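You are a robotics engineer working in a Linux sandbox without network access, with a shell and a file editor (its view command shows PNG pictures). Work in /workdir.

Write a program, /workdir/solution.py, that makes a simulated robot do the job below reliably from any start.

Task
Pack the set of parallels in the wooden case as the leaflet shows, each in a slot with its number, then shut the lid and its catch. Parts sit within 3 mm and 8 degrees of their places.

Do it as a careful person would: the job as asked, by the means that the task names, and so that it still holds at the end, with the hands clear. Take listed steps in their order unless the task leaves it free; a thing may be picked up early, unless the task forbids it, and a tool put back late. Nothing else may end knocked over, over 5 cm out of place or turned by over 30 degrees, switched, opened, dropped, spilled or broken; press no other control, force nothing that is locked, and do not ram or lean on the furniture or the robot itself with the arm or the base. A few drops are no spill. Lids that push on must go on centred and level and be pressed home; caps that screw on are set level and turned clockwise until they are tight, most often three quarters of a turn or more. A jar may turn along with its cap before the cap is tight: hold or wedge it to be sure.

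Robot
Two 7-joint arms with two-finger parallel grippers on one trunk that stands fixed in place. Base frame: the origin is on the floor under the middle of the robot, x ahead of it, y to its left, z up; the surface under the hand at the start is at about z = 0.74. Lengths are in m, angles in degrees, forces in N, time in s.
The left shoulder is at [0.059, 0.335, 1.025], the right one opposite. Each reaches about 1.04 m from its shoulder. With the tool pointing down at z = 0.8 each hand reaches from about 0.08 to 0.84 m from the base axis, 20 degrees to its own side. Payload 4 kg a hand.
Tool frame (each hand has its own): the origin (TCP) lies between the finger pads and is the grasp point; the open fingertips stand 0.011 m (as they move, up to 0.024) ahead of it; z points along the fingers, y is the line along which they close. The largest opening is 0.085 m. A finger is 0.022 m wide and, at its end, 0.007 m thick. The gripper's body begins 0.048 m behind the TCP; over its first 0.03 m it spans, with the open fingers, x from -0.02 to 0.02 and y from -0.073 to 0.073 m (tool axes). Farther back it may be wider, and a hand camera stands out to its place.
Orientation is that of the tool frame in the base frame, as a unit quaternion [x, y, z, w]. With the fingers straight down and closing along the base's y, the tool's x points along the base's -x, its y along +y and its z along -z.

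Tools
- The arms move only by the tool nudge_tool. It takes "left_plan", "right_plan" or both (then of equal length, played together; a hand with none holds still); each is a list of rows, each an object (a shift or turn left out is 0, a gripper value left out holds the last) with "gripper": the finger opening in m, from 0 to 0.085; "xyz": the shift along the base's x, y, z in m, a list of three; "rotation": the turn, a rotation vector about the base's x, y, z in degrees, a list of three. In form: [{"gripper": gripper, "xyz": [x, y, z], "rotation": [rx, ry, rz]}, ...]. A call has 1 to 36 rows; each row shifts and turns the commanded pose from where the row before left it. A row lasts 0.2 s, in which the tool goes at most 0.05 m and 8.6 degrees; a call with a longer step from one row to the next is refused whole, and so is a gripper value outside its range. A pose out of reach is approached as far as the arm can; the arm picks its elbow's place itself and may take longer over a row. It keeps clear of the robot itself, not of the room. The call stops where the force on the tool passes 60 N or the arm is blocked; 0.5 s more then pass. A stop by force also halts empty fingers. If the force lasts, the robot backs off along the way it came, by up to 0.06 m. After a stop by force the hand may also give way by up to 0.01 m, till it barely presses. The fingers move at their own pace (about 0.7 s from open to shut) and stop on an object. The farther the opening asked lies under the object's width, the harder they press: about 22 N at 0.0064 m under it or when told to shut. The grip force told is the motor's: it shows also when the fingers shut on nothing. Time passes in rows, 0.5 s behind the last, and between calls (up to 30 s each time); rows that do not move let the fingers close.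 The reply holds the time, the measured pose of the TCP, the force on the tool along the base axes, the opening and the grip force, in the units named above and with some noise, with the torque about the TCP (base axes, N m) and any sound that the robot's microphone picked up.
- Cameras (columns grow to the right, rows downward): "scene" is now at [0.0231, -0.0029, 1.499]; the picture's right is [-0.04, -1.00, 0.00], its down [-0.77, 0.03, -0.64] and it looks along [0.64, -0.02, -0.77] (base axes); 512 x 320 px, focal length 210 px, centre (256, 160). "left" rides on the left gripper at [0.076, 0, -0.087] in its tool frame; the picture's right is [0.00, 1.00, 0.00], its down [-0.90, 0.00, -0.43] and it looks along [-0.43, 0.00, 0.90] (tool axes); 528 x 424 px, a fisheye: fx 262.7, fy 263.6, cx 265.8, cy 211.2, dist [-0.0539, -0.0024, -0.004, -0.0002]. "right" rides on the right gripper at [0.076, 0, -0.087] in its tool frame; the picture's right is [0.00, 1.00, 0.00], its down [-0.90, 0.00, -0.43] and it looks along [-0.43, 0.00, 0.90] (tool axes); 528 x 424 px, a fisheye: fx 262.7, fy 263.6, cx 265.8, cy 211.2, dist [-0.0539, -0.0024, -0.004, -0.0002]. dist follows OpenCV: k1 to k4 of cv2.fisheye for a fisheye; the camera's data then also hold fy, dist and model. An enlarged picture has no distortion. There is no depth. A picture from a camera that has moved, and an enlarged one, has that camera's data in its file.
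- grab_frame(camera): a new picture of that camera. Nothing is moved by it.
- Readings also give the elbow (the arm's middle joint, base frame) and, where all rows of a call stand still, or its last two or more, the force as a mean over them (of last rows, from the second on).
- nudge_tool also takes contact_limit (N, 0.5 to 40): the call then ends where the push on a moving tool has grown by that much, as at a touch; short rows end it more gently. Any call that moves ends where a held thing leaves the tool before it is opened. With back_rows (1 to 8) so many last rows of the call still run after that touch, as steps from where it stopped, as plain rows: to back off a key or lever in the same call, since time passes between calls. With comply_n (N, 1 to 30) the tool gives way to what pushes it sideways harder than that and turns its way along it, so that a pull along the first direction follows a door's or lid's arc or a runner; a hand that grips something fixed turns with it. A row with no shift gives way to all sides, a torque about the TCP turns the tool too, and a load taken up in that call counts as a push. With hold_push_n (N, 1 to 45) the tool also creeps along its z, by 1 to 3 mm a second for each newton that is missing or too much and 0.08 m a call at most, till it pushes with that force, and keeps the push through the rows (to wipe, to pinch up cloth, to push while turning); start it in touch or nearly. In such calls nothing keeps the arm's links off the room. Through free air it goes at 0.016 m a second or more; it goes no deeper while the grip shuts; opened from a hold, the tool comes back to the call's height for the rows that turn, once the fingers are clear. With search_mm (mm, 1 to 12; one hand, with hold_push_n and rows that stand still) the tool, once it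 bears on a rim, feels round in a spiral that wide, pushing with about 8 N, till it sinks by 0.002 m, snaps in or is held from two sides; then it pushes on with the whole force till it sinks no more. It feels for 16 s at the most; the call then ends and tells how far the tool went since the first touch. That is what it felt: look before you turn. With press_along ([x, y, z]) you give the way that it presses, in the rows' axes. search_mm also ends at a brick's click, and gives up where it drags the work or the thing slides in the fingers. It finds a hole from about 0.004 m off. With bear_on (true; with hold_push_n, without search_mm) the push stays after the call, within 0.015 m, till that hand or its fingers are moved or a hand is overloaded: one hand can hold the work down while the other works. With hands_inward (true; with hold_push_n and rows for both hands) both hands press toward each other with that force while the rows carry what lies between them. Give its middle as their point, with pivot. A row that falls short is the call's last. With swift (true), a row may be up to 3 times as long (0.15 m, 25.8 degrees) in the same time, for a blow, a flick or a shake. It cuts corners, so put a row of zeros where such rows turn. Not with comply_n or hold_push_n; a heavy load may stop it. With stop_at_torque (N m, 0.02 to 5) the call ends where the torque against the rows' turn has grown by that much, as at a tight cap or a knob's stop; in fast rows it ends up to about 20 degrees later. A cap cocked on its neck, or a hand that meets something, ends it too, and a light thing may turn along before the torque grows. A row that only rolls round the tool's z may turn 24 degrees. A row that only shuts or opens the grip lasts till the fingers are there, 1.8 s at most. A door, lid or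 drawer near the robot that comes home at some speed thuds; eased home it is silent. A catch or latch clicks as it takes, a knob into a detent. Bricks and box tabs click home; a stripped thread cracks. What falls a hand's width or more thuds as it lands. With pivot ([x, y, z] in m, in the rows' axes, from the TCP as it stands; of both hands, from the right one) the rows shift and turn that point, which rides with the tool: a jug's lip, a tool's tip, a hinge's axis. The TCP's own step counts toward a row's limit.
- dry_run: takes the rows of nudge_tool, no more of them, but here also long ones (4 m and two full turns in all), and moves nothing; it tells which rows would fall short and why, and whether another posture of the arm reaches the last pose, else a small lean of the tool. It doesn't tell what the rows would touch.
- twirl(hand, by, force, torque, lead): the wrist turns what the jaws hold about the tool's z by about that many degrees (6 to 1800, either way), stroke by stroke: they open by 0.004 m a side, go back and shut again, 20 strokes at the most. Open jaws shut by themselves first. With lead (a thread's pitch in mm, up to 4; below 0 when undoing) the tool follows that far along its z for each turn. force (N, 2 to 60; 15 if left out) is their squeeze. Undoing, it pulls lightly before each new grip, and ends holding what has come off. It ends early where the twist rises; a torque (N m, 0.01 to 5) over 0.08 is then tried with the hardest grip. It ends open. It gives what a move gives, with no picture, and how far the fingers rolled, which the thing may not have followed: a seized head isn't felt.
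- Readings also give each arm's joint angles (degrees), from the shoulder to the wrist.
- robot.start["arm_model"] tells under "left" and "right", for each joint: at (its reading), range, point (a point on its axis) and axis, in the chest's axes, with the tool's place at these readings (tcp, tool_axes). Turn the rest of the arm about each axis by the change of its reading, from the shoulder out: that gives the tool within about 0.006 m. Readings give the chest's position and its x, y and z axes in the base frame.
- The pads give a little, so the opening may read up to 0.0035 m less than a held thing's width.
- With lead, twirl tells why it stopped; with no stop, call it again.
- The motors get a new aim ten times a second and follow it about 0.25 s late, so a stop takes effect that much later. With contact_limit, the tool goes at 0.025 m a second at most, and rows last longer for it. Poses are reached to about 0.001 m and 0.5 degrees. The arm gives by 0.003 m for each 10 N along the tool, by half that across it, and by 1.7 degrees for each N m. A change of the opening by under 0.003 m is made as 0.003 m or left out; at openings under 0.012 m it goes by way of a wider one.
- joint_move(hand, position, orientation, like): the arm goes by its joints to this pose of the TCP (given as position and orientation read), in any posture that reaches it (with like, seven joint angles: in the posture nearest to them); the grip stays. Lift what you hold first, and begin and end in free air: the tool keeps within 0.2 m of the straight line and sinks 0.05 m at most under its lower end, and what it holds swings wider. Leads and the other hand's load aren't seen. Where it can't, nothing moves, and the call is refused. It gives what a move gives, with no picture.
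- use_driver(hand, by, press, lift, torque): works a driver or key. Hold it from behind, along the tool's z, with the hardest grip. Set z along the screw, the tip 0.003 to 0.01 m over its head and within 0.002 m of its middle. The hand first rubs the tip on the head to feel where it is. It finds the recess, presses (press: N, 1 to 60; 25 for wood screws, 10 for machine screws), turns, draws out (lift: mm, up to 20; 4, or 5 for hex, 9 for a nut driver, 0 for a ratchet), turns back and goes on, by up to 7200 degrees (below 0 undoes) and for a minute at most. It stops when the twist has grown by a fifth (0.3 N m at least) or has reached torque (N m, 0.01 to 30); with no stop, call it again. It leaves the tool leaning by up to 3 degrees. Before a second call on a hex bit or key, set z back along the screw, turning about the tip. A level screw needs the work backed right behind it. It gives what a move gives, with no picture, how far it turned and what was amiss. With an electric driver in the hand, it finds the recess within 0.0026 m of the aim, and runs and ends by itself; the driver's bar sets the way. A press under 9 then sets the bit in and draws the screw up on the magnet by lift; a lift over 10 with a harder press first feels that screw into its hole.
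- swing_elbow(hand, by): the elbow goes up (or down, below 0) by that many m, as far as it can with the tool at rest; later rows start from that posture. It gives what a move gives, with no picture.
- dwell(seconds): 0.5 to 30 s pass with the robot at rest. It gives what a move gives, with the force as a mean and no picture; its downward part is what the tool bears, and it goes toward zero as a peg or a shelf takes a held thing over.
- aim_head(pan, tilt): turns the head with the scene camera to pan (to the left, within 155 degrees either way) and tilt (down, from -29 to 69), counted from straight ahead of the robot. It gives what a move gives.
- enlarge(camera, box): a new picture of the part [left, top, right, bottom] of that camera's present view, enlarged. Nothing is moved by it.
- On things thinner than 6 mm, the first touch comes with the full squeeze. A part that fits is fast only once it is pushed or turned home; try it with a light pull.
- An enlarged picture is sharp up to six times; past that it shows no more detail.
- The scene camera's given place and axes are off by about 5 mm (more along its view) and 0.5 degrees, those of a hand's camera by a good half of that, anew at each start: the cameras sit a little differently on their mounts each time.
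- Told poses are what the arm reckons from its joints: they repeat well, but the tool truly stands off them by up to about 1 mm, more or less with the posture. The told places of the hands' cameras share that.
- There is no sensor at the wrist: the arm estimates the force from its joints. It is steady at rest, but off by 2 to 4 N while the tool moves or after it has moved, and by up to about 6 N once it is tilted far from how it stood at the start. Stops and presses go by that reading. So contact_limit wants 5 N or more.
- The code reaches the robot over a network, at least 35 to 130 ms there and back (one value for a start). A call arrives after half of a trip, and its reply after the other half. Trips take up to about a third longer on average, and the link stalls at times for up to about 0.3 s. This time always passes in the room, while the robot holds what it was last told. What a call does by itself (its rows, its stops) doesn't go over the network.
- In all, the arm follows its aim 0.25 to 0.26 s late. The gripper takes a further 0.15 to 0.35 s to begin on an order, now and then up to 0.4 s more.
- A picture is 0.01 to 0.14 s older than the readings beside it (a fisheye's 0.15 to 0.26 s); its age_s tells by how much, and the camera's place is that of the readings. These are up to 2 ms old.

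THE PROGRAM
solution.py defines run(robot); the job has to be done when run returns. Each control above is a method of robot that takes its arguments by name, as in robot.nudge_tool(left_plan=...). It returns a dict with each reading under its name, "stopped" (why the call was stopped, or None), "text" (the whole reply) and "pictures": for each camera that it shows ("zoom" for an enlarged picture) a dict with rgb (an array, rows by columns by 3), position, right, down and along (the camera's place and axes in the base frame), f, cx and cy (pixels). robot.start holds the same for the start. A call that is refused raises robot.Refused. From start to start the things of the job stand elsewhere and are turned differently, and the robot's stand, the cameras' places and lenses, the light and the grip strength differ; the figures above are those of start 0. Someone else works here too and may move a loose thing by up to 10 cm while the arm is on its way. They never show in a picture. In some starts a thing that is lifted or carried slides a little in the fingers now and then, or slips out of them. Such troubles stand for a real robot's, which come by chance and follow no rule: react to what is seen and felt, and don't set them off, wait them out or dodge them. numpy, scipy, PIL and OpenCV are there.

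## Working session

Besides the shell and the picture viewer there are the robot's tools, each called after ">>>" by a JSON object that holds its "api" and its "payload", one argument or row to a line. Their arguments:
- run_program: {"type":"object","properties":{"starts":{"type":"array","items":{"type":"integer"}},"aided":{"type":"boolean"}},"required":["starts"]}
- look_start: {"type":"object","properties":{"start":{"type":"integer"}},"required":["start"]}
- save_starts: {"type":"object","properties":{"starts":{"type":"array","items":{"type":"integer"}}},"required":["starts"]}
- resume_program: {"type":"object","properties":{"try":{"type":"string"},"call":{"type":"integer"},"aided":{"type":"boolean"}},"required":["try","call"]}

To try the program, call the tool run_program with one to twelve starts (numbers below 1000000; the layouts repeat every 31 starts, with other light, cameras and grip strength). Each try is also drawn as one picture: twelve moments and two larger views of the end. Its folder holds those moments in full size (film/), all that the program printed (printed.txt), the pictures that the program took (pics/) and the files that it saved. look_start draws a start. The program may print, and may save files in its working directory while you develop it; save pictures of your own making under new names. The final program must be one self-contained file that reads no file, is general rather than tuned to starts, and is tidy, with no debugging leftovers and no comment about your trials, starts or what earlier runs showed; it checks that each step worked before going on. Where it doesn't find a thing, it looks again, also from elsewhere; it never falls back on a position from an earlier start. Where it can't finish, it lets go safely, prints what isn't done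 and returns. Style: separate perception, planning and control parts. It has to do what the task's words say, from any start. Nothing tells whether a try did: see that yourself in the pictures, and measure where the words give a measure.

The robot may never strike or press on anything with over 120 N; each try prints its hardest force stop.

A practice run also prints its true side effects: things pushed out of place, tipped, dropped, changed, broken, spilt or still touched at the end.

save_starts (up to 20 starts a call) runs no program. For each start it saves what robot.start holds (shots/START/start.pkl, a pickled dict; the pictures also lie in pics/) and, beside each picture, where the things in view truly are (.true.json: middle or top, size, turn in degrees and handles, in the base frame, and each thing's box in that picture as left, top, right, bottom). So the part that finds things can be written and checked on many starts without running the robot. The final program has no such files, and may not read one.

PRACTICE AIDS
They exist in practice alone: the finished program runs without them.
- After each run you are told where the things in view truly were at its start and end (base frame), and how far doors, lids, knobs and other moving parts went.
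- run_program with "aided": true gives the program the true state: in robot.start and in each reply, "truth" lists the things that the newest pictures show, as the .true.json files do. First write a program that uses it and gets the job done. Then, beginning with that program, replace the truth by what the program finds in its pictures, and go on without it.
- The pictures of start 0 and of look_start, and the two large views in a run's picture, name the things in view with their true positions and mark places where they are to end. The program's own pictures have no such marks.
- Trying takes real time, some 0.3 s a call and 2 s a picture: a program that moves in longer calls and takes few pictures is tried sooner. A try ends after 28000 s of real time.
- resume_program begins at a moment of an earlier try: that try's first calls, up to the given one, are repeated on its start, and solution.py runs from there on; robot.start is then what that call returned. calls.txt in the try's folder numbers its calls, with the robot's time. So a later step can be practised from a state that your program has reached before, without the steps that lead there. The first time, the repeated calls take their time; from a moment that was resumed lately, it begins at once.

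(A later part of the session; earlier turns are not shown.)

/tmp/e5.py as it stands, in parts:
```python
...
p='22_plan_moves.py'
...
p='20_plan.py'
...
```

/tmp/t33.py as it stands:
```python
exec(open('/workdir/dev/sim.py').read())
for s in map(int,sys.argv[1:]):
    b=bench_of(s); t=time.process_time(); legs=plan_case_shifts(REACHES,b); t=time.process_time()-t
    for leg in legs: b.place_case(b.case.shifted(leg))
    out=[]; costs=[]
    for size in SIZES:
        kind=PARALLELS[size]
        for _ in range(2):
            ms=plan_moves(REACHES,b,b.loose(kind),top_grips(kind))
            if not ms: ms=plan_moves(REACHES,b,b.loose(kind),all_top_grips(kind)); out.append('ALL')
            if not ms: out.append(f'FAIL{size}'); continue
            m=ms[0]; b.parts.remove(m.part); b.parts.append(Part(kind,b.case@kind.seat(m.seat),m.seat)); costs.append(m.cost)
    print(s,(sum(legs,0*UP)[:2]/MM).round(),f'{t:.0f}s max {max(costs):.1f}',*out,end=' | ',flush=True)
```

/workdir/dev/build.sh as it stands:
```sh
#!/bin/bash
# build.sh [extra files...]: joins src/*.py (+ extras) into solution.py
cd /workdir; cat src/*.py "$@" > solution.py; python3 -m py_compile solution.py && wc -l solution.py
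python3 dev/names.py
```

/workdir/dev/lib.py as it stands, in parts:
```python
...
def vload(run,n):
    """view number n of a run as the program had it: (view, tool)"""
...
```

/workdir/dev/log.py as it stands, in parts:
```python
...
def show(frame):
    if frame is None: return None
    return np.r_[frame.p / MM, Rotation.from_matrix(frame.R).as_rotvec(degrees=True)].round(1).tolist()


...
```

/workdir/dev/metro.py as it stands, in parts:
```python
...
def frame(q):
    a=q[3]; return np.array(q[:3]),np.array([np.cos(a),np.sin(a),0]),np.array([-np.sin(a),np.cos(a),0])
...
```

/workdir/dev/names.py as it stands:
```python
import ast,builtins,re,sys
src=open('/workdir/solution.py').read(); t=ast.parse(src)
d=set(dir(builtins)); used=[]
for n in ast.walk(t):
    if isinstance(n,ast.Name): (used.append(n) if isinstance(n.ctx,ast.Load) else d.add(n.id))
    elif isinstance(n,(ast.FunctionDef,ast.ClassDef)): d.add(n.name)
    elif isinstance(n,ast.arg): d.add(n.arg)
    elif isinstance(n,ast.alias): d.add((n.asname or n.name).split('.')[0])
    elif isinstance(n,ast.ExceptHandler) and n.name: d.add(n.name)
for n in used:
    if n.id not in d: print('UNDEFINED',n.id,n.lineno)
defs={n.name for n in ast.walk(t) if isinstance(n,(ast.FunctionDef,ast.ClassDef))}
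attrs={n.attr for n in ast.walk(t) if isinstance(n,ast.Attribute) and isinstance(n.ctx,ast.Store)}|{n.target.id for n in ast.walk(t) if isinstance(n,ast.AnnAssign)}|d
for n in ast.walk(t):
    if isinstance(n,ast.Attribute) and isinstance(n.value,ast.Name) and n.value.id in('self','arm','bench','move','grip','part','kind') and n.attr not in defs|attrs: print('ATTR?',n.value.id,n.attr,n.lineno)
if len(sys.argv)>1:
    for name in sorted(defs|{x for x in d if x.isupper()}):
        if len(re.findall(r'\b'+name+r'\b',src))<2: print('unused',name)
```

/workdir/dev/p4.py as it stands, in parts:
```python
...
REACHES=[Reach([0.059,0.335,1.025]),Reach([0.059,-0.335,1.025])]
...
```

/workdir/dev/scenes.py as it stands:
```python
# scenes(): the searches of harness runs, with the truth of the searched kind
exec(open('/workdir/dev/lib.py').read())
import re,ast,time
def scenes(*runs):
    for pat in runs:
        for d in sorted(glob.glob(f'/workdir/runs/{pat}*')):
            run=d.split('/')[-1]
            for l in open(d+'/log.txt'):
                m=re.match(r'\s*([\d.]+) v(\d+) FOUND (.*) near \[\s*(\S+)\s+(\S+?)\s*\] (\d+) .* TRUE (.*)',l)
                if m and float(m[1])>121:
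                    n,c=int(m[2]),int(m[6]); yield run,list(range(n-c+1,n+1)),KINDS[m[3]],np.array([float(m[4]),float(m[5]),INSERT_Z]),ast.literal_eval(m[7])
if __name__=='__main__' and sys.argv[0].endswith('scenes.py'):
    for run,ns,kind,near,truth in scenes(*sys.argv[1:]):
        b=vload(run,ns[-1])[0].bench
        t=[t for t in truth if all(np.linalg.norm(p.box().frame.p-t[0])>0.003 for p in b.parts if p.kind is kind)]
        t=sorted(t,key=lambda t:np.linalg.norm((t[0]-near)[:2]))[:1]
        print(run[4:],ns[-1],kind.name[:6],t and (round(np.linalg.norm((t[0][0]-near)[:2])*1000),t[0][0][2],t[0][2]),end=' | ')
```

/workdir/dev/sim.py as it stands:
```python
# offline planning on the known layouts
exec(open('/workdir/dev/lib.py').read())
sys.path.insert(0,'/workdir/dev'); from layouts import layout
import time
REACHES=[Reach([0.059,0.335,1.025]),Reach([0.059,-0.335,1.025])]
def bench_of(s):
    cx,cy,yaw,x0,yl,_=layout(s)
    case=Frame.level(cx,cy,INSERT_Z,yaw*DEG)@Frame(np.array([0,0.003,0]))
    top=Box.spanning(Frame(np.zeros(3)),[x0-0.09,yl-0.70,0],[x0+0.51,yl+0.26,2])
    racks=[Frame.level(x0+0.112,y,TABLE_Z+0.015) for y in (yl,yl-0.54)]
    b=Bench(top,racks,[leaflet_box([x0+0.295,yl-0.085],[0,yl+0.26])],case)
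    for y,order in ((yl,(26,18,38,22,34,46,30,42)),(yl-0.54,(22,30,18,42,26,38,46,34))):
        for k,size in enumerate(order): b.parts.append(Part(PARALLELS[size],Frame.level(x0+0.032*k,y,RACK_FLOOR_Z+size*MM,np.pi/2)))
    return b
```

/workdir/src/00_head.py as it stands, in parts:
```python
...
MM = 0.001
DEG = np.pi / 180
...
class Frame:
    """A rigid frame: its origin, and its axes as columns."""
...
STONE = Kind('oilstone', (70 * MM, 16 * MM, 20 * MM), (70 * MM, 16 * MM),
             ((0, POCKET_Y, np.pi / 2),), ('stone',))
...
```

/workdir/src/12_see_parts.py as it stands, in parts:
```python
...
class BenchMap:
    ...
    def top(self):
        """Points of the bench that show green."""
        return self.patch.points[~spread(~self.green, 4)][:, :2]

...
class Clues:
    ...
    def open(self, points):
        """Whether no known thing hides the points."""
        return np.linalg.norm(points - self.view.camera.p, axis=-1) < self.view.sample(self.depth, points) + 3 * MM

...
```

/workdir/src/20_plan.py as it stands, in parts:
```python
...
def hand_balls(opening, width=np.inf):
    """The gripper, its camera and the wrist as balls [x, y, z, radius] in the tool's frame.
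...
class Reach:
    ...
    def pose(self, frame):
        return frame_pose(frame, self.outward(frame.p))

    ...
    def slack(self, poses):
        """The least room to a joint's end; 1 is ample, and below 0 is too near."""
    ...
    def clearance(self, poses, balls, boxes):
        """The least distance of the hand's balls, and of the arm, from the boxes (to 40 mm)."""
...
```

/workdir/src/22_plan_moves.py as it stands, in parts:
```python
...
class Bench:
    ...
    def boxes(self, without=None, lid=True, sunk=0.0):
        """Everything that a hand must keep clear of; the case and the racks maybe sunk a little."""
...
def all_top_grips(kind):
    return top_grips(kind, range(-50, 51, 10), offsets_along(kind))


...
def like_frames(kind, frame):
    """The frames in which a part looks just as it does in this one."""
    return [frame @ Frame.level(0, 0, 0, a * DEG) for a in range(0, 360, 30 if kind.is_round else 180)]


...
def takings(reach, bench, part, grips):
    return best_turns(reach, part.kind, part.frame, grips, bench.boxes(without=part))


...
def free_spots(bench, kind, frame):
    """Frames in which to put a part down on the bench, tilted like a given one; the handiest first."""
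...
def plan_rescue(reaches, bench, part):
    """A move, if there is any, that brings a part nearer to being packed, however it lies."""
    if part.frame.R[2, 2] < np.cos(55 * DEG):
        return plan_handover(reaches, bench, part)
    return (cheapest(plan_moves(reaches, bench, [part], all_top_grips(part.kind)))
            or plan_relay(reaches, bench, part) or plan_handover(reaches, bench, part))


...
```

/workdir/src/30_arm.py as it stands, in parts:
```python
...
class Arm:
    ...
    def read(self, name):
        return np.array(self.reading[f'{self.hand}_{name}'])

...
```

```bash
cd /workdir && grep -v "^ *[0-9.]* *\(left\|right\) " runs/021_start0/log.txt | cut -c1-200 | head -60; ls runs/021_start0
```

```text
  17.5 v003 LAY [ 0.454  -0.4095] [1.0495 0.54  ] [array([0.6526, 0.2967, 0.755 ]), array([ 0.6461, -0.2452,  0.755 ])] [(array([0.8065, 0.1455, 0.74  ]), array([0.835 , 0.5385, 0.74  ]))] [0.6406 0.0
  30.6 v005 CAL left [-0.5788  0.9432  5.0675] [-0.1191  0.0772  0.0378] [0.6372 0.0242 0.768 ] -177.32228177646874
  48.7 v007 CAL right [ 1.3479 -3.6744  4.6275] [-0.0766 -0.1885 -0.1261] [0.6365 0.0237 0.768 ] -177.25763128450234
  69.3 v009 RACK [('30', [728.0, 296.0]), ('42', [760.0, 296.0]), ('34', [665.0, 296.0]), ('38', [601.0, 296.0]), ('46', [696.0, 296.0]), ('26', [537.0, 296.0]), ('22', [633.0, 296.0]), ('18', [569.0,
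  69.3 v009 SPOTS oilstone [([0.575, 0.382], 86), ([0.581, 0.428], 144), ([0.872, -0.179], 1078), ([0.863, -0.173], 911), ([0.88, -0.177], 853), ([0.565, 0.397], 122)]
  87.9 v013   guess oilstone 0.42 0.43 [ 0.865 -0.174  0.75 ] [0. 0. 1.] 0.81 True
  87.9 v013   guess oilstone 0.36 0.42 [ 0.865 -0.174  0.75 ] [-0.  0.  1.] 0.81 True
  87.9 v013   guess oilstone 0.27 0.43 [ 0.865 -0.174  0.75 ] [ 0. -0. -1.] 0.82 True
  87.9 v013   guess oilstone 0.18 0.36 [ 0.865 -0.173  0.75 ] [-0.  0.  1.] 0.81 True
  87.9 v013   guess oilstone 0.07 0.37 [ 0.864 -0.175  0.752] [ 0. -0. -1.] 0.78 True
  87.9 v013   guess oilstone 0.06 0.07 [ 0.864 -0.178  0.754] [ 0.04  0.93 -0.35] 0.74 True
  87.9 v013 FOUND oilstone near [ 0.8717 -0.1793] 4 moved [] [oi z[0.0, -0.0, 1.0]] [0.47] TRUE []
  87.9 v013 SPOTS oil bottle [([0.579, 0.387], 230), ([0.584, 0.445], 164), ([0.566, 0.381], 160), ([0.558, 0.424], 142), ([0.564, 0.405], 207)]
 109.0 v017 FOUND oil bottle near [0.5794 0.3874] 4 moved [] [oi z[0.0, 0.0, 1.0]]  TRUE []
 109.0 v017   astray seat False width 12.4 play 0.012 tool z [-0.  0. -1.]
 116.4 v018 TAKE oil bottle left [0.6, 0.4, 0.0, -0.0, 0.0, -0.0] 0.43 cost 0.18 grip [0.0, 0.0, 12.0]
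 119.9 v018   pinch 0.0127 [-0.1 -0.9  1.2]
 121.7 v018 DROP oil bottle -1 [0.569 0.377 0.823] case [ 0.05  -0.356  0.055]
 121.7 v018 TROUBLE the oil bottle was let fall
 130.3 v022 FOUND oil bottle near [0.5692 0.3766] 4 moved [] [oi z[-0.0, 0.0, 1.0]]  TRUE []
 130.3 v022   astray seat False width 12.4 play 0.012 tool z [-0. -0. -1.]
 136.1 v023 TAKE oil bottle left [0.3, 0.0, 0.0, 0.0, 0.0, 0.0] 0.42 cost 0.17 grip [0.0, 0.0, 12.0]
 139.5 v023   pinch 0.0127 [-2.4 -0.6  1.5]
 145.6 v024   case [-1.0, -0.4, 0.1, 0.0, 0.0, 0.0]
 145.6 v024   held [(0.5, [-0.1, 0.2, -0.0, 0.0, 0.8, -0.0]), (0.47, [-0.7, 0.2, -0.8, 0.0, 0.7, 0.0]), (0.4, [-0.9, 0.2, -1.2, -0.0, 0.7, -0.0])]
 148.6 v025   case [0.2, 0.1, -0.1, 0.0, 0.0, -0.0]
 148.6 v025   held [(0.49, [-0.3, 0.1, -0.0, -0.0, 0.9, -0.0]), (0.46, [-0.8, 0.2, -1.0, -0.0, 0.8, -0.0]), (0.4, [-1.3, 0.2, -1.6, -0.0, 0.6, -0.0])]
 150.5 v025   stage True [-0.0, -0.2, 0.7, 0.1, 0.1, 0.1] [-0.9  0.3  1.1]
 151.6 v025   stage True [0.1, 0.1, -0.2, -0.1, -0.2, -0.2] [ 0.1 -0.2  1.2]
 153.8 v025   stage True [0.2, 0.1, 0.1, -0.1, -0.2, -0.2] [-1.6 -0.3  1.3]
 155.1 v025   seat [0.6, -0.1, 0.1, -0.1, -0.2, -0.2] [-1.9  0.3  5.9]
 160.5 v026   case [0.0, -0.2, -0.0, 0.0, 0.0, -0.1]
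 160.5 v026   seated [0.51 0.44] [-0.8, 0.1, 0.0, 0.0, 0.0, -0.0]
 179.6 v026 PUSH behind [  0. -67.   0.] tool z [ 0.45  0.46 -0.77] went [ -0. -66.   1.] [2.5 3.7 3.4]
 180.7 v026 TROUBLE the oilstone had to be pushed
 191.4 v030   guess oilstone 0.4 0.39 [ 0.864 -0.234  0.75 ] [ 0. -0.  1.] 0.8 True
 191.4 v030   guess oilstone 0.32 0.39 [ 0.864 -0.234  0.75 ] [0. 0. 1.] 0.8 True
 191.4 v030   guess oilstone 0.12 0.21 [ 0.863 -0.235  0.753] [ 0.06 -0.    1.  ] 0.74 True
 191.4 v030   guess oilstone 0.05 0.09 [ 0.862 -0.236  0.756] [-0.05 -0.05  1.  ] 0.7 True
 191.4 v030 FOUND oilstone near [ 0.8645 -0.2273] 4 moved [] [oi z[0.0, 0.0, 1.0]] [0.43] TRUE []
 191.4 v030   astray seat False width 16.0 play 0.012 tool z [ 0.34  0.01 -0.94]
 198.3 v031 TAKE oilstone right [0.5, -0.5, -0.2, -0.0, -0.0, -0.0] 0.59 cost 1.19 grip [-8.2, 0.0, 15.7]
 201.9 v031   pinch 0.016 [-1.  -0.1  2.2]
 208.5 v031 !! right None ['heard: thud'] False [ 19.5  45.7   9.3  38.7 -13.6  84.2  49.8]
 208.5 v031 DROP oilstone 0.57 [ 0.701 -0.104  1.049] case [-0.058  0.131  0.281]
 208.5 v031 TROUBLE the oilstone was let fall
 223.3 v034   guess oilstone 0.09 0.12 [ 0.708 -0.224  0.765] [-0. -0.  1.] 0.48 True
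 223.3 v034   guess oilstone 0.07 0.07 [ 0.701 -0.223  0.793] [-0.62 -0.12  0.78] 0.53 True
 223.3 v034   guess oilstone 0.07 0.07 [ 0.71  -0.223  0.758] [0.06 0.   1.  ] 0.49 True
 223.3 v034   guess oilstone 0.06 0.11 [ 0.707 -0.225  0.769] [ 0.06 -0.01  1.  ] 0.48 True
 223.3 v034   guess oilstone 0.06 0.08 [ 0.707 -0.224  0.763] [0.1  0.05 0.99] 0.49 True
 223.3 v034   guess oilstone 0.05 0.06 [ 0.707 -0.224  0.76 ] [0.05 0.05 1.  ] 0.49 True
 223.3 v034 FOUND oilstone near [ 0.7012 -0.1038] 3 moved []  TRUE []
 223.3 v034 SPOTS oilstone []
 235.8 v035 SPOTS oilstone [([0.707, -0.231], 614)]
 245.5 v039   guess 46 mm parallel 0.48 0.42 [ 0.733 -0.245  0.769] [-0.    0.21  0.98] 1.0 True
 245.5 v039   guess oilstone 0.44 0.47 [ 0.707 -0.224  0.765] [0. 0. 1.] 0.87 True
 245.5 v039   guess 38 mm parallel 0.44 0.36 [ 0.692 -0.245  0.765] [ 0.   -0.21  0.98] 0.98 True
 245.5 v039   guess oilstone 0.43 0.47 [ 0.707 -0.225  0.765] [0. 0. 1.] 0.87 True
 245.5 v039   guess oilstone 0.4 0.47 [ 0.707 -0.224  0.765] [ 0. -0.  1.] 0.86 True
calls.txt
film
film.png
log.txt
pics
printed.txt
solution.py
v001.pkl
v002.pkl
v003.pkl
v004.pkl
v005.pkl
v006.pkl
v007.pkl
v008.pkl
v009.pkl
v010.pkl
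v011.pkl
v012.pkl
v013.pkl
v014.pkl
v015.pkl
v016.pkl
v017.pkl
v018.pkl
v019.pkl
v020.pkl
v021.pkl
v022.pkl
v023.pkl
v024.pkl
v025.pkl
v026.pkl
v027.pkl
v028.pkl
v029.pkl
v030.pkl
v031.pkl
v032.pkl
v033.pkl
v034.pkl
v035.pkl
v036.pkl
v037.pkl
v038.pkl
v039.pkl
v040.pkl
v041.pkl
v042.pkl
v043.pkl
v044.pkl
v045.pkl
v046.pkl
v047.pkl
v048.pkl
v049.pkl
v050.pkl
v051.pkl
v052.pkl
v053.pkl
v054.pkl
v055.pkl
v056.pkl
v057.pkl
v058.pkl
v059.pkl
v060.pkl
v061.pkl
v062.pkl
v063.pkl
v064.pkl
v065.pkl
v066.pkl
v067.pkl
v068.pkl
v069.pkl
v070.pkl
v071.pkl
v072.pkl
v073.pkl
v074.pkl
v075.pkl
v076.pkl
v077.pkl
v078.pkl
v079.pkl
v080.pkl
v081.pkl
v082.pkl
v083.pkl
v084.pkl
v085.pkl
v086.pkl
v087.pkl
v088.pkl
v089.pkl
v090.pkl
v091.pkl
v092.pkl
v093.pkl
v094.pkl
v095.pkl
v096.pkl
v097.pkl
v098.pkl
v099.pkl
v100.pkl
v101.pkl
v102.pkl
v103.pkl
v104.pkl
v105.pkl
v106.pkl
v107.pkl
v108.pkl
v109.pkl
v110.pkl
v111.pkl
v112.pkl
v113.pkl
v114.pkl
v115.pkl
v116.pkl
v117.pkl
v118.pkl
v119.pkl
v120.pkl
v121.pkl
v122.pkl
v123.pkl
v124.pkl
v125.pkl
v126.pkl
v127.pkl
v128.pkl
v129.pkl
v130.pkl
v131.pkl
v132.pkl
v133.pkl
v134.pkl
v135.pkl
v136.pkl
v137.pkl
v138.pkl
v139.pkl
v140.pkl
v141.pkl
v142.pkl
v143.pkl
v144.pkl
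v145.pkl
v146.pkl
v147.pkl
v148.pkl
v149.pkl
v150.pkl
v151.pkl
v152.pkl
v153.pkl
v154.pkl
v155.pkl
v156.pkl
v157.pkl
v158.pkl
v159.pkl
v160.pkl
v161.pkl
v162.pkl
v163.pkl
v164.pkl
v165.pkl
v166.pkl
v167.pkl
v168.pkl
v169.pkl
```

```bash
cd /workdir && cat dev/p3.py; echo ------; cat dev/p4.py; echo ------; cat dev/drops.py; cat dev/cfg.py; cat dev/lib.py
```

```text
# plans on recorded search scenes: p3.py part parts RUN [start:view..]
exec(open('/workdir/dev/scenes.py').read().split("if __name__")[0])
import os
REACHES=[Reach([0.059,0.335,1.025]),Reach([0.059,-0.335,1.025])]
part,parts=int(sys.argv[1]),int(sys.argv[2]); only=sys.argv[4:]
for i,(run,ns,kind,near,truth) in enumerate(scenes(sys.argv[3])):
    name=f'{run[9:]}:{ns[-1]}'
    if i%parts!=part or kind is BOTTLE or (only and name not in only): continue
    f=f'/tmp/bench_{run}_{ns[-1]}.pkl'
    if os.path.exists(f): b=pickle.load(open(f,'rb')); [setattr(p,'kind',KINDS[p.kind.name]) for p in b.parts+b.former]
    else:
        views=[vload(run,n)[0] for n in ns]; b=views[-1].bench
        first=next(v for v in (vload(run,n)[0] for n in range(10,20)) if v.bench and len(v.bench.parts)>10).bench
        b.former=[p for p in first.parts if all(np.linalg.norm(p.frame.p-q.frame.p)>0.003 for q in b.parts)]
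        for p in seem_moved(views,b): b.take(p)
        for p in iter(partial(find_block,views,b),None): b.note(p.kind,p.frame)
        pickle.dump(b,open(f,'wb'))
    for p in [p for p in b.loose(kind) if p.astray]:
        t0=time.time(); m=plan_rescue(REACHES,b,p) or plan_nudge(REACHES,b,p)
        what='NONE' if m is None else f'nudge {"top" if m.on_top else "behind"} {(m.shift/MM).round()[:2]} lean {np.arccos(-m.tool.R[2,2])/DEG:.0f}' if isinstance(m,Nudge) else 'over' if m.onward else 'relay' if m.seat is None else 'seat'
        print(name,kind.name[:2],p.frame.R[2].round(1),what,f'{time.time()-t0:.0f}s',flush=True)
------
# helper: rebuilt(run, n) -> bench after examining views n-3..n
exec(open('/workdir/dev/scenes.py').read().split("if __name__")[0])
import os
REACHES=[Reach([0.059,0.335,1.025]),Reach([0.059,-0.335,1.025])]
def rebuilt(run,n,c=4):
    run=run.replace('_','_start'); views=[vload(run,k)[0] for k in range(n-c+1,n+1)]; b=views[-1].bench
    first=next(v for v in (vload(run,n)[0] for n in range(10,20)) if v.bench and len(v.bench.parts)>10).bench
    b.former=[p for p in first.parts if all(np.linalg.norm(p.frame.p-q.frame.p)>0.003 for q in b.parts)]
    for p in iter(partial(find_block,views,b),None): b.note(p.kind,p.frame)
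    return b
def loaded(m,width):
    pts=Part(m.part.kind,m.grip.tool.inverse()).box().points(15*MM); return np.vstack([hand_balls(width),np.c_[pts,0*pts[:,0]]])
------


# ---- practice harness: lets parts fall at random moments of their carries ----
DROP = {'p': 0.5, 'rows': None, 'rng': None, 'probes': 0, 'kinds': None}


class Proxy:
    def __init__(self, robot):
        self._r, self.truth = robot, []
        self.start, self.Refused = robot.start, robot.Refused

    def __getattr__(self, name):
        def call(**k):
            r = getattr(self._r, name)(**k)
            if r.get('pictures') and r.get('truth'):
                self.truth = r['truth'] if isinstance(r['truth'], list) else r['truth']['things']
            return r
        return call


def truth_of(kind):
    ts = [t for t in LOG['robot'].truth if abs(sorted(t['size'])[1] - sorted(kind.size)[1]) < 0.0015 and abs(max(t['size']) - max(kind.size)) < 0.004]
    return [(t['centre'], t['yaw'], t['tilt']) for t in ts]


_log = log
def log(*words, found=None, rate=None, **k):
    if rate is not None: DROP.setdefault('rates', []).append(round(float(rate), 2))
    if words and words[0] == 'FOUND':
        kind = next(k for k in ALL_KINDS if k.name == words[1])
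        for p in found:
            ts = sorted(truth_of(p.kind), key=lambda t: np.linalg.norm(p.box().frame.p - t[0]))[:1]
            err = ts and np.linalg.norm(p.box().frame.p - ts[0][0]) / MM
            words += (f'[{p.kind.name[:2]} z{p.frame.R[2].round(1).tolist()}' + (f' e{err:.1f}]' if ts else ']'),)
        words += (DROP.pop('rates', ''), 'TRUE', truth_of(kind))
    _log(*words, **k)


_carry = Packer.carry
def carry(self, arm, tool, rest=2):
    rng = DROP['rng']
    if arm.way_out.any() and DROP['armed'] and rng.random() < DROP['p']:
        DROP['share'] = -1 if rng.random() < 0.22 else rng.random()
    DROP['armed'] = False
    try:
        _carry(self, arm, tool, rest)
    finally:
        DROP['share'] = None
Packer.carry = carry

_grasp = Packer.grasp
def grasp(self, arm, move, in_air=False):
    DROP['armed'] = not move.part.astray or move.part.kind in (STONE, BOTTLE) and move.part.kind not in DROP['done']
    DROP['done'].append(move.part.kind)
    if move.part.astray: log('  astray', 'onward' if move.onward else 'seat' if move.seat is not None else 'relay', in_air, 'width', round(move.grip.width / MM, 1), 'play', move.grip.play, 'tool z', (move.start @ move.grip.tool).R[:, 2].round(2))
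    return _grasp(self, arm, move, in_air)
Packer.grasp = grasp

_play = Arm.play
def play(self, poses, opening=None, **options):
    share = DROP.get('share')
    if share is None or self.load is None or (share >= 0 and len(poses) < 6):
        return _play(self, poses, opening, **options)
    DROP['share'] = None
    k = 0 if share < 0 else int(share * (len(poses) - 3))
    poses = np.vstack([poses, poses[-1:], poses[-1:]])[:k + 4]
    if k > 28:
        _play(self, poses[:k - 28]); poses = poses[k - 28:]; k = 28
    part = np.vstack([self.aim, poses]); axes = Rotation.from_matrix(pose_axes(part))
    rows = [{'xyz': a.tolist(), 'rotation': b.tolist()} for a, b in zip(np.diff(part[:, :3], axis=0), (axes[1:] * axes[:-1].inv()).as_rotvec(degrees=True))]
    rows[k]['gripper'] = min(self.opening + 0.008, 0.085)
    self.reading = self.robot.nudge_tool(**{f'{self.hand}_plan': rows}); self.aim = part[-1]
    log(reply=self.reading, arm=self)
    kind, self.load, self.opening = self.load.kind, None, rows[k]['gripper']
    log('DROP', kind.name, round(share, 2), self.tool.p.round(3), 'case', LOG['job'].bench.case.local(self.tool.p).round(3))
    raise Lost(kind, self.tool.p, 'was let fall')
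Arm.play = play


def run(robot):
    LOG['robot'] = robot = Proxy(robot)
    DROP.update(rng=np.random.default_rng(int(abs(robot.start['left_position'][0]) * 1e4) + SEED), done=[], armed=False, probes=PROBES)
    job = Job(robot)
    log(job=job)
    globals()['print'] = lambda *a, **k: __import__('builtins').print(*a, **k) if 'file' in k else None
    job.survey()
    for name, step in [('tools', job.pack_tools)] + [(kind.name, partial(job.pack, kind)) for kind in [*PARALLELS.values(), *ALL_KINDS]]:
        try:
            step()
        except (Trouble, robot.Refused) as trouble:
            log('FAILED', name, trouble)
            for arm in job.arms:
                if arm.load is not None: arm.release(0.06)
        if LOG['time'] > LIMIT: DROP['p'] = 0
        if LOG['time'] > LIMIT + 500: break
    job.stand_clear()
SEED, PROBES, LIMIT = 2, 0, 900
import sys,json,glob,pickle,cv2,numpy as np
np.set_printoptions(precision=4,suppress=True,linewidth=200)
for f in sorted(glob.glob('/workdir/src/*.py')): exec(compile(open(f).read(),f,'exec'))
def pic(path):
    path=path[:-4] if path.endswith('.png') else path
    d=json.load(open(path+'.json')); d={k:(np.array(v) if isinstance(v,list) else v) for k,v in d.items()}
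    d['rgb']=cv2.imread(path+'.png')[:,:,::-1].copy(); return d
def draw_box(im,view,box,col=(0,0,255),s=1):
    c=np.array(list(itertools.product(*[(-h,h) for h in box.half])))
    for i in range(8):
        for j in range(i):
            if (c[i]!=c[j]).sum()==1:
                u=(view.project(box.frame(np.linspace(c[i],c[j],12)))+0.5)*s-0.5
                cv2.polylines(im,[(u*16).astype(np.int32)],False,col,1,cv2.LINE_AA,4)
def bgr(view,s=1): return cv2.resize(view.rgb[:,:,::-1].copy(),None,fx=s,fy=s,interpolation=cv2.INTER_CUBIC)
def log(*a,**k):
    if 'fit' in k: globals()['DEBUG']=k['fit']
def show(frame):
    return None if frame is None else np.r_[frame.p / MM, Rotation.from_matrix(frame.R).as_rotvec(degrees=True)].round(2).tolist()
def pngs(run): return [f for f in sorted(glob.glob(f'/workdir/runs/{run}/pics/*.png'),key=lambda f:int(f.split('/')[-1].split('_')[0])) if not f.split('/')[-1].startswith('000')]
def vload(run,n):
    """view number n of a run as the program had it: (view, tool)"""
    meta,hand,tool,mount,tint,*more=pickle.load(open(f'/workdir/runs/{run}/v{n:03d}.pkl','rb')); tool=Frame(*tool)
    axes=np.array([meta['right'],meta['down'],meta['along']]).T@CAMERA_AXES.T
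    p={**meta,'rgb':cv2.imread(pngs(run)[n-1])[:,:,::-1].copy(),'position':tool.p+axes@CAMERA_PLACE}
    v=View(p,Frame(*mount),tint,finger_boxes(tool,more[0] if more else 0.085)); v.bench=v.load=None
    if more and more[1]:
        d=more[1]; racks=[Frame(*r) for r in d['racks']]
        v.bench=Bench(Box(Frame(d['top'][0]),d['top'][1]),racks,[Box(Frame(p,R),h) for p,R,h in d.get('leaflets',[])],Frame(*d['case']),[Part(KINDS[k],Frame(p,R),s) for k,p,R,s in d['parts']],d['lid'])
    if more and more[2]: v.load=Part(KINDS[more[2][0]],Frame(*more[2][1:]))
    return v,tool
KINDS={k.name:k for k in (STONE,BOTTLE,*PARALLELS.values())}
def draw_fit(im,view,s=1,k=0):
    outlines,frame,sup=DEBUG; o=outlines[k]; sup=sup[sum(len(x) for x in outlines[:k]):]
    for p,v in zip(view.project(frame(o[:,0])),sup): cv2.circle(im,tuple((((p+.5)*s-.5)*16).astype(int)),24,(0,int(255*min(1,v*2)),int(255*max(0,1-v*2))),-1,cv2.LINE_AA,4)
```

```bash
cd /workdir && export OMP_NUM_THREADS=1; (python3 /tmp/t33.py $(seq 0 2 30) > /tmp/t33a.txt 2>&1 &) ; sleep 1; echo started
```

```text
started
```

```bash
cd /workdir && export OMP_NUM_THREADS=1; cat > /tmp/t40.py <<'E'
exec(open('/workdir/dev/p4.py').read())
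v,_=vload('021_start0',27); b=v.bench
v13=vload('021_start0',17)[0].bench
st=[p for p in v13.parts if p.kind is STONE][0]
b.parts.append(st)
print(st.frame.p, st.frame.yaw/DEG, b.top.frame.p,b.top.half)
for r in REACHES:
    g=all_top_grips(STONE); t=takings(r,b,st,g)
    print([(show(gg.tool),round(c,2)) for gg,(c,_) in zip(g,t) if np.isfinite(c)][:10], sum(np.isfinite(c) for c,_ in t))
t0=time.time(); m=plan_rescue(REACHES,b,st); print(m and (m.goal.p,m.seat,m.cost), time.time()-t0)
sp=free_spots(b,STONE,Frame(st.frame.p)); print(len(sp)); print([ (s.p[:2].round(2).tolist(), round(s.yaw/DEG)) for s in sp[:32]])
E
python3 /tmp/t40.py
```

```text
[ 0.8645 -0.1743  0.76  ] 0.3919282885489287 [0.7518 0.0653 1.    ] [0.2978 0.4748 1.    ]
[] 0
[] 0
None 0.13596177101135254
56
[([0.58, 0.2], 180), ([0.58, 0.2], 0), ([0.66, -0.16], 180), ([0.66, -0.16], 0), ([0.58, 0.16], 0), ([0.58, 0.16], 180), ([0.62, 0.2], 180), ([0.62, 0.2], 0), ([0.7, -0.16], 0), ([0.7, -0.16], 180), ([0.58, 0.44], 180), ([0.58, 0.44], 0), ([0.74, -0.16], 0), ([0.74, -0.16], 180), ([0.58, 0.4], 180), ([0.58, 0.4], 0), ([0.62, 0.16], 0), ([0.62, 0.16], 180), ([0.66, 0.2], 180), ([0.66, 0.2], 0), ([0.62, 0.44], 0), ([0.62, 0.44], 180), ([0.62, 0.4], 180), ([0.62, 0.4], 0), ([0.7, 0.2], 180), ([0.7, 0.2], 0), ([0.66, 0.16], 180), ([0.66, 0.16], 0), ([0.66, 0.44], 0), ([0.66, 0.44], 180), ([0.54, 0.44], -90), ([0.54, 0.44], 90)]
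```

```bash
cd /workdir && export OMP_NUM_THREADS=1; cat >> /tmp/t40.py <<'E'
r=REACHES[1]
for g in all_top_grips(STONE):
    for like in like_frames(STONE,st.frame):
        tool=like@g.tool; pose=r.pose(tool); s=r.slack(np.array([pose,pose+[0,0,0.03,0,0,0]])).min()
        if s>-0.6:
            balls=hand_balls(g.opening,g.width)
            cl=[r.clearance(pose,balls,[bx])[0] for bx in b.boxes(without=st)]
            print(show(g.tool)[:3],round(g.width/MM),tool.R[:,2].round(2),round(pose[3]/DEG),round(s,2),round(min(cl)/MM,1),np.argmin(cl))
E
python3 /tmp/t40.py | tail -n +7 | head -50; cat /tmp/t33a.txt
```

```text
[18.33, 0.0, 13.31] 16 [ 0.77  0.01 -0.64] 180 -0.2 -32.9 7
[7.13, 0.0, 13.31] 16 [ 0.77  0.01 -0.64] 180 -0.2 -32.6 7
[29.53, 0.0, 13.31] 16 [ 0.77  0.01 -0.64] 180 -0.4 -33.2 7
[-4.07, 0.0, 13.31] 16 [ 0.77  0.01 -0.64] 180 -0.29 -32.3 7
[40.73, 0.0, 13.31] 16 [ 0.77  0.01 -0.64] 180 -0.56 -33.5 7
[-12.47, 0.0, 13.31] 16 [ 0.77  0.01 -0.64] 180 -0.34 -32.0 7
[15.38, 0.0, 14.9] 16 [ 0.64  0.   -0.77] 180 -0.12 -28.8 8
[4.18, 0.0, 14.9] 16 [ 0.64  0.   -0.77] 180 0.01 -28.4 8
[26.58, 0.0, 14.9] 16 [ 0.64  0.   -0.77] 180 -0.24 -29.3 8
[-7.02, 0.0, 14.9] 16 [ 0.64  0.   -0.77] 180 0.16 -28.0 8
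[37.78, 0.0, 14.9] 16 [ 0.64  0.   -0.77] 180 -0.33 -29.7 8
[-15.42, 0.0, 14.9] 16 [ 0.64  0.   -0.77] 180 0.2 -27.6 8
[46.18, 0.0, 14.9] 16 [ 0.64  0.   -0.77] 180 -0.38 -30.1 8
[11.96, 0.0, 15.72] 16 [ 0.5   0.   -0.87] 180 0.08 -26.5 8
[0.76, 0.0, 15.72] 16 [ 0.5   0.   -0.87] 180 0.02 -26.0 8
[23.16, 0.0, 15.72] 16 [ 0.5   0.   -0.87] 180 0.14 -26.9 8
[-10.44, 0.0, 15.72] 16 [ 0.5   0.   -0.87] 180 -0.03 -25.6 8
[34.36, 0.0, 15.72] 16 [ 0.5   0.   -0.87] 180 0.2 -27.3 8
[-18.84, 0.0, 15.72] 16 [ 0.5   0.   -0.87] 180 -0.07 -25.2 8
[42.76, 0.0, 15.72] 16 [ 0.5   0.   -0.87] 180 0.21 -27.7 8
[8.18, 0.0, 15.75] 16 [ 0.34  0.   -0.94] 180 -0.28 -24.6 10
[-3.02, 0.0, 15.75] 16 [ 0.34  0.   -0.94] 180 -0.31 -22.5 7
[19.38, 0.0, 15.75] 16 [ 0.34  0.   -0.94] 180 -0.25 -25.0 10
[-14.22, 0.0, 15.75] 16 [ 0.34  0.   -0.94] 180 -0.37 -22.1 10
[30.58, 0.0, 15.75] 16 [ 0.34  0.   -0.94] 180 -0.22 -25.5 7
[38.98, 0.0, 15.75] 16 [ 0.34  0.   -0.94] 180 -0.2 -25.8 7
[34.95, 0.0, 14.97] 16 [ 0.17  0.   -0.98] 180 -0.51 -25.6 7
[-34.95, 0.0, 14.97] 16 [ 0.17  0.   -0.98] 0 -0.51 -20.2 10
[-8.18, 0.0, 15.75] 16 [ 0.34  0.   -0.94] 0 0.36 -24.6 10
[-19.38, 0.0, 15.75] 16 [ 0.34  0.   -0.94] 0 0.72 -25.0 10
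[3.02, 0.0, 15.75] 16 [ 0.34  0.   -0.94] 0 -0.01 -21.3 10
[-30.58, 0.0, 15.75] 16 [ 0.34  0.   -0.94] 0 1.08 -25.5 7
[14.22, 0.0, 15.75] 16 [ 0.34  0.   -0.94] 0 -0.37 -14.4 10
[-38.98, 0.0, 15.75] 16 [ 0.34  0.   -0.94] 0 1.35 -25.8 7
[-11.96, 0.0, 15.72] 16 [ 0.5   0.   -0.87] 0 1.72 -26.5 8
[-23.16, 0.0, 15.72] 16 [ 0.5   0.   -0.87] 0 1.51 -26.9 8
[-0.76, 0.0, 15.72] 16 [ 0.5   0.   -0.87] 0 1.76 -26.0 8
[-34.36, 0.0, 15.72] 16 [ 0.5   0.   -0.87] 0 1.31 -27.3 8
[10.44, 0.0, 15.72] 16 [ 0.5   0.   -0.87] 0 1.4 -25.6 8
[-42.76, 0.0, 15.72] 16 [ 0.5   0.   -0.87] 0 1.17 -27.7 8
[18.84, 0.0, 15.72] 16 [ 0.5   0.   -0.87] 0 1.13 -25.2 8
[-15.38, 0.0, 14.9] 16 [ 0.64  0.   -0.77] 0 -0.12 -28.8 8
[-26.58, 0.0, 14.9] 16 [ 0.64  0.   -0.77] 0 -0.24 -29.3 8
[-4.18, 0.0, 14.9] 16 [ 0.64  0.   -0.77] 0 0.01 -28.4 8
[-37.78, 0.0, 14.9] 16 [ 0.64  0.   -0.77] 0 -0.33 -29.7 8
[7.02, 0.0, 14.9] 16 [ 0.64  0.   -0.77] 0 0.16 -28.0 8
[-46.18, 0.0, 14.9] 16 [ 0.64  0.   -0.77] 0 -0.38 -30.1 8
[15.42, 0.0, 14.9] 16 [ 0.64  0.   -0.77] 0 0.29 -27.6 8
[-18.33, 0.0, 13.31] 16 [ 0.77  0.01 -0.64] 0 -0.2 -32.9 7
[-29.53, 0.0, 13.31] 16 [ 0.77  0.01 -0.64] 0 -0.4 -33.2 7
0 [0. 0.] 1s max 1.7 | 2 [-50.   0.] 2s max 1.7 | 4 [-125.  -50.] 14s max 1.8 | 6 [0. 0.] 1s max 1.7 | 
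```

```bash
cd /workdir && dev/build.sh dev/log.py
```

```text
2580 solution.py
ATTR? arm shape 1082
```

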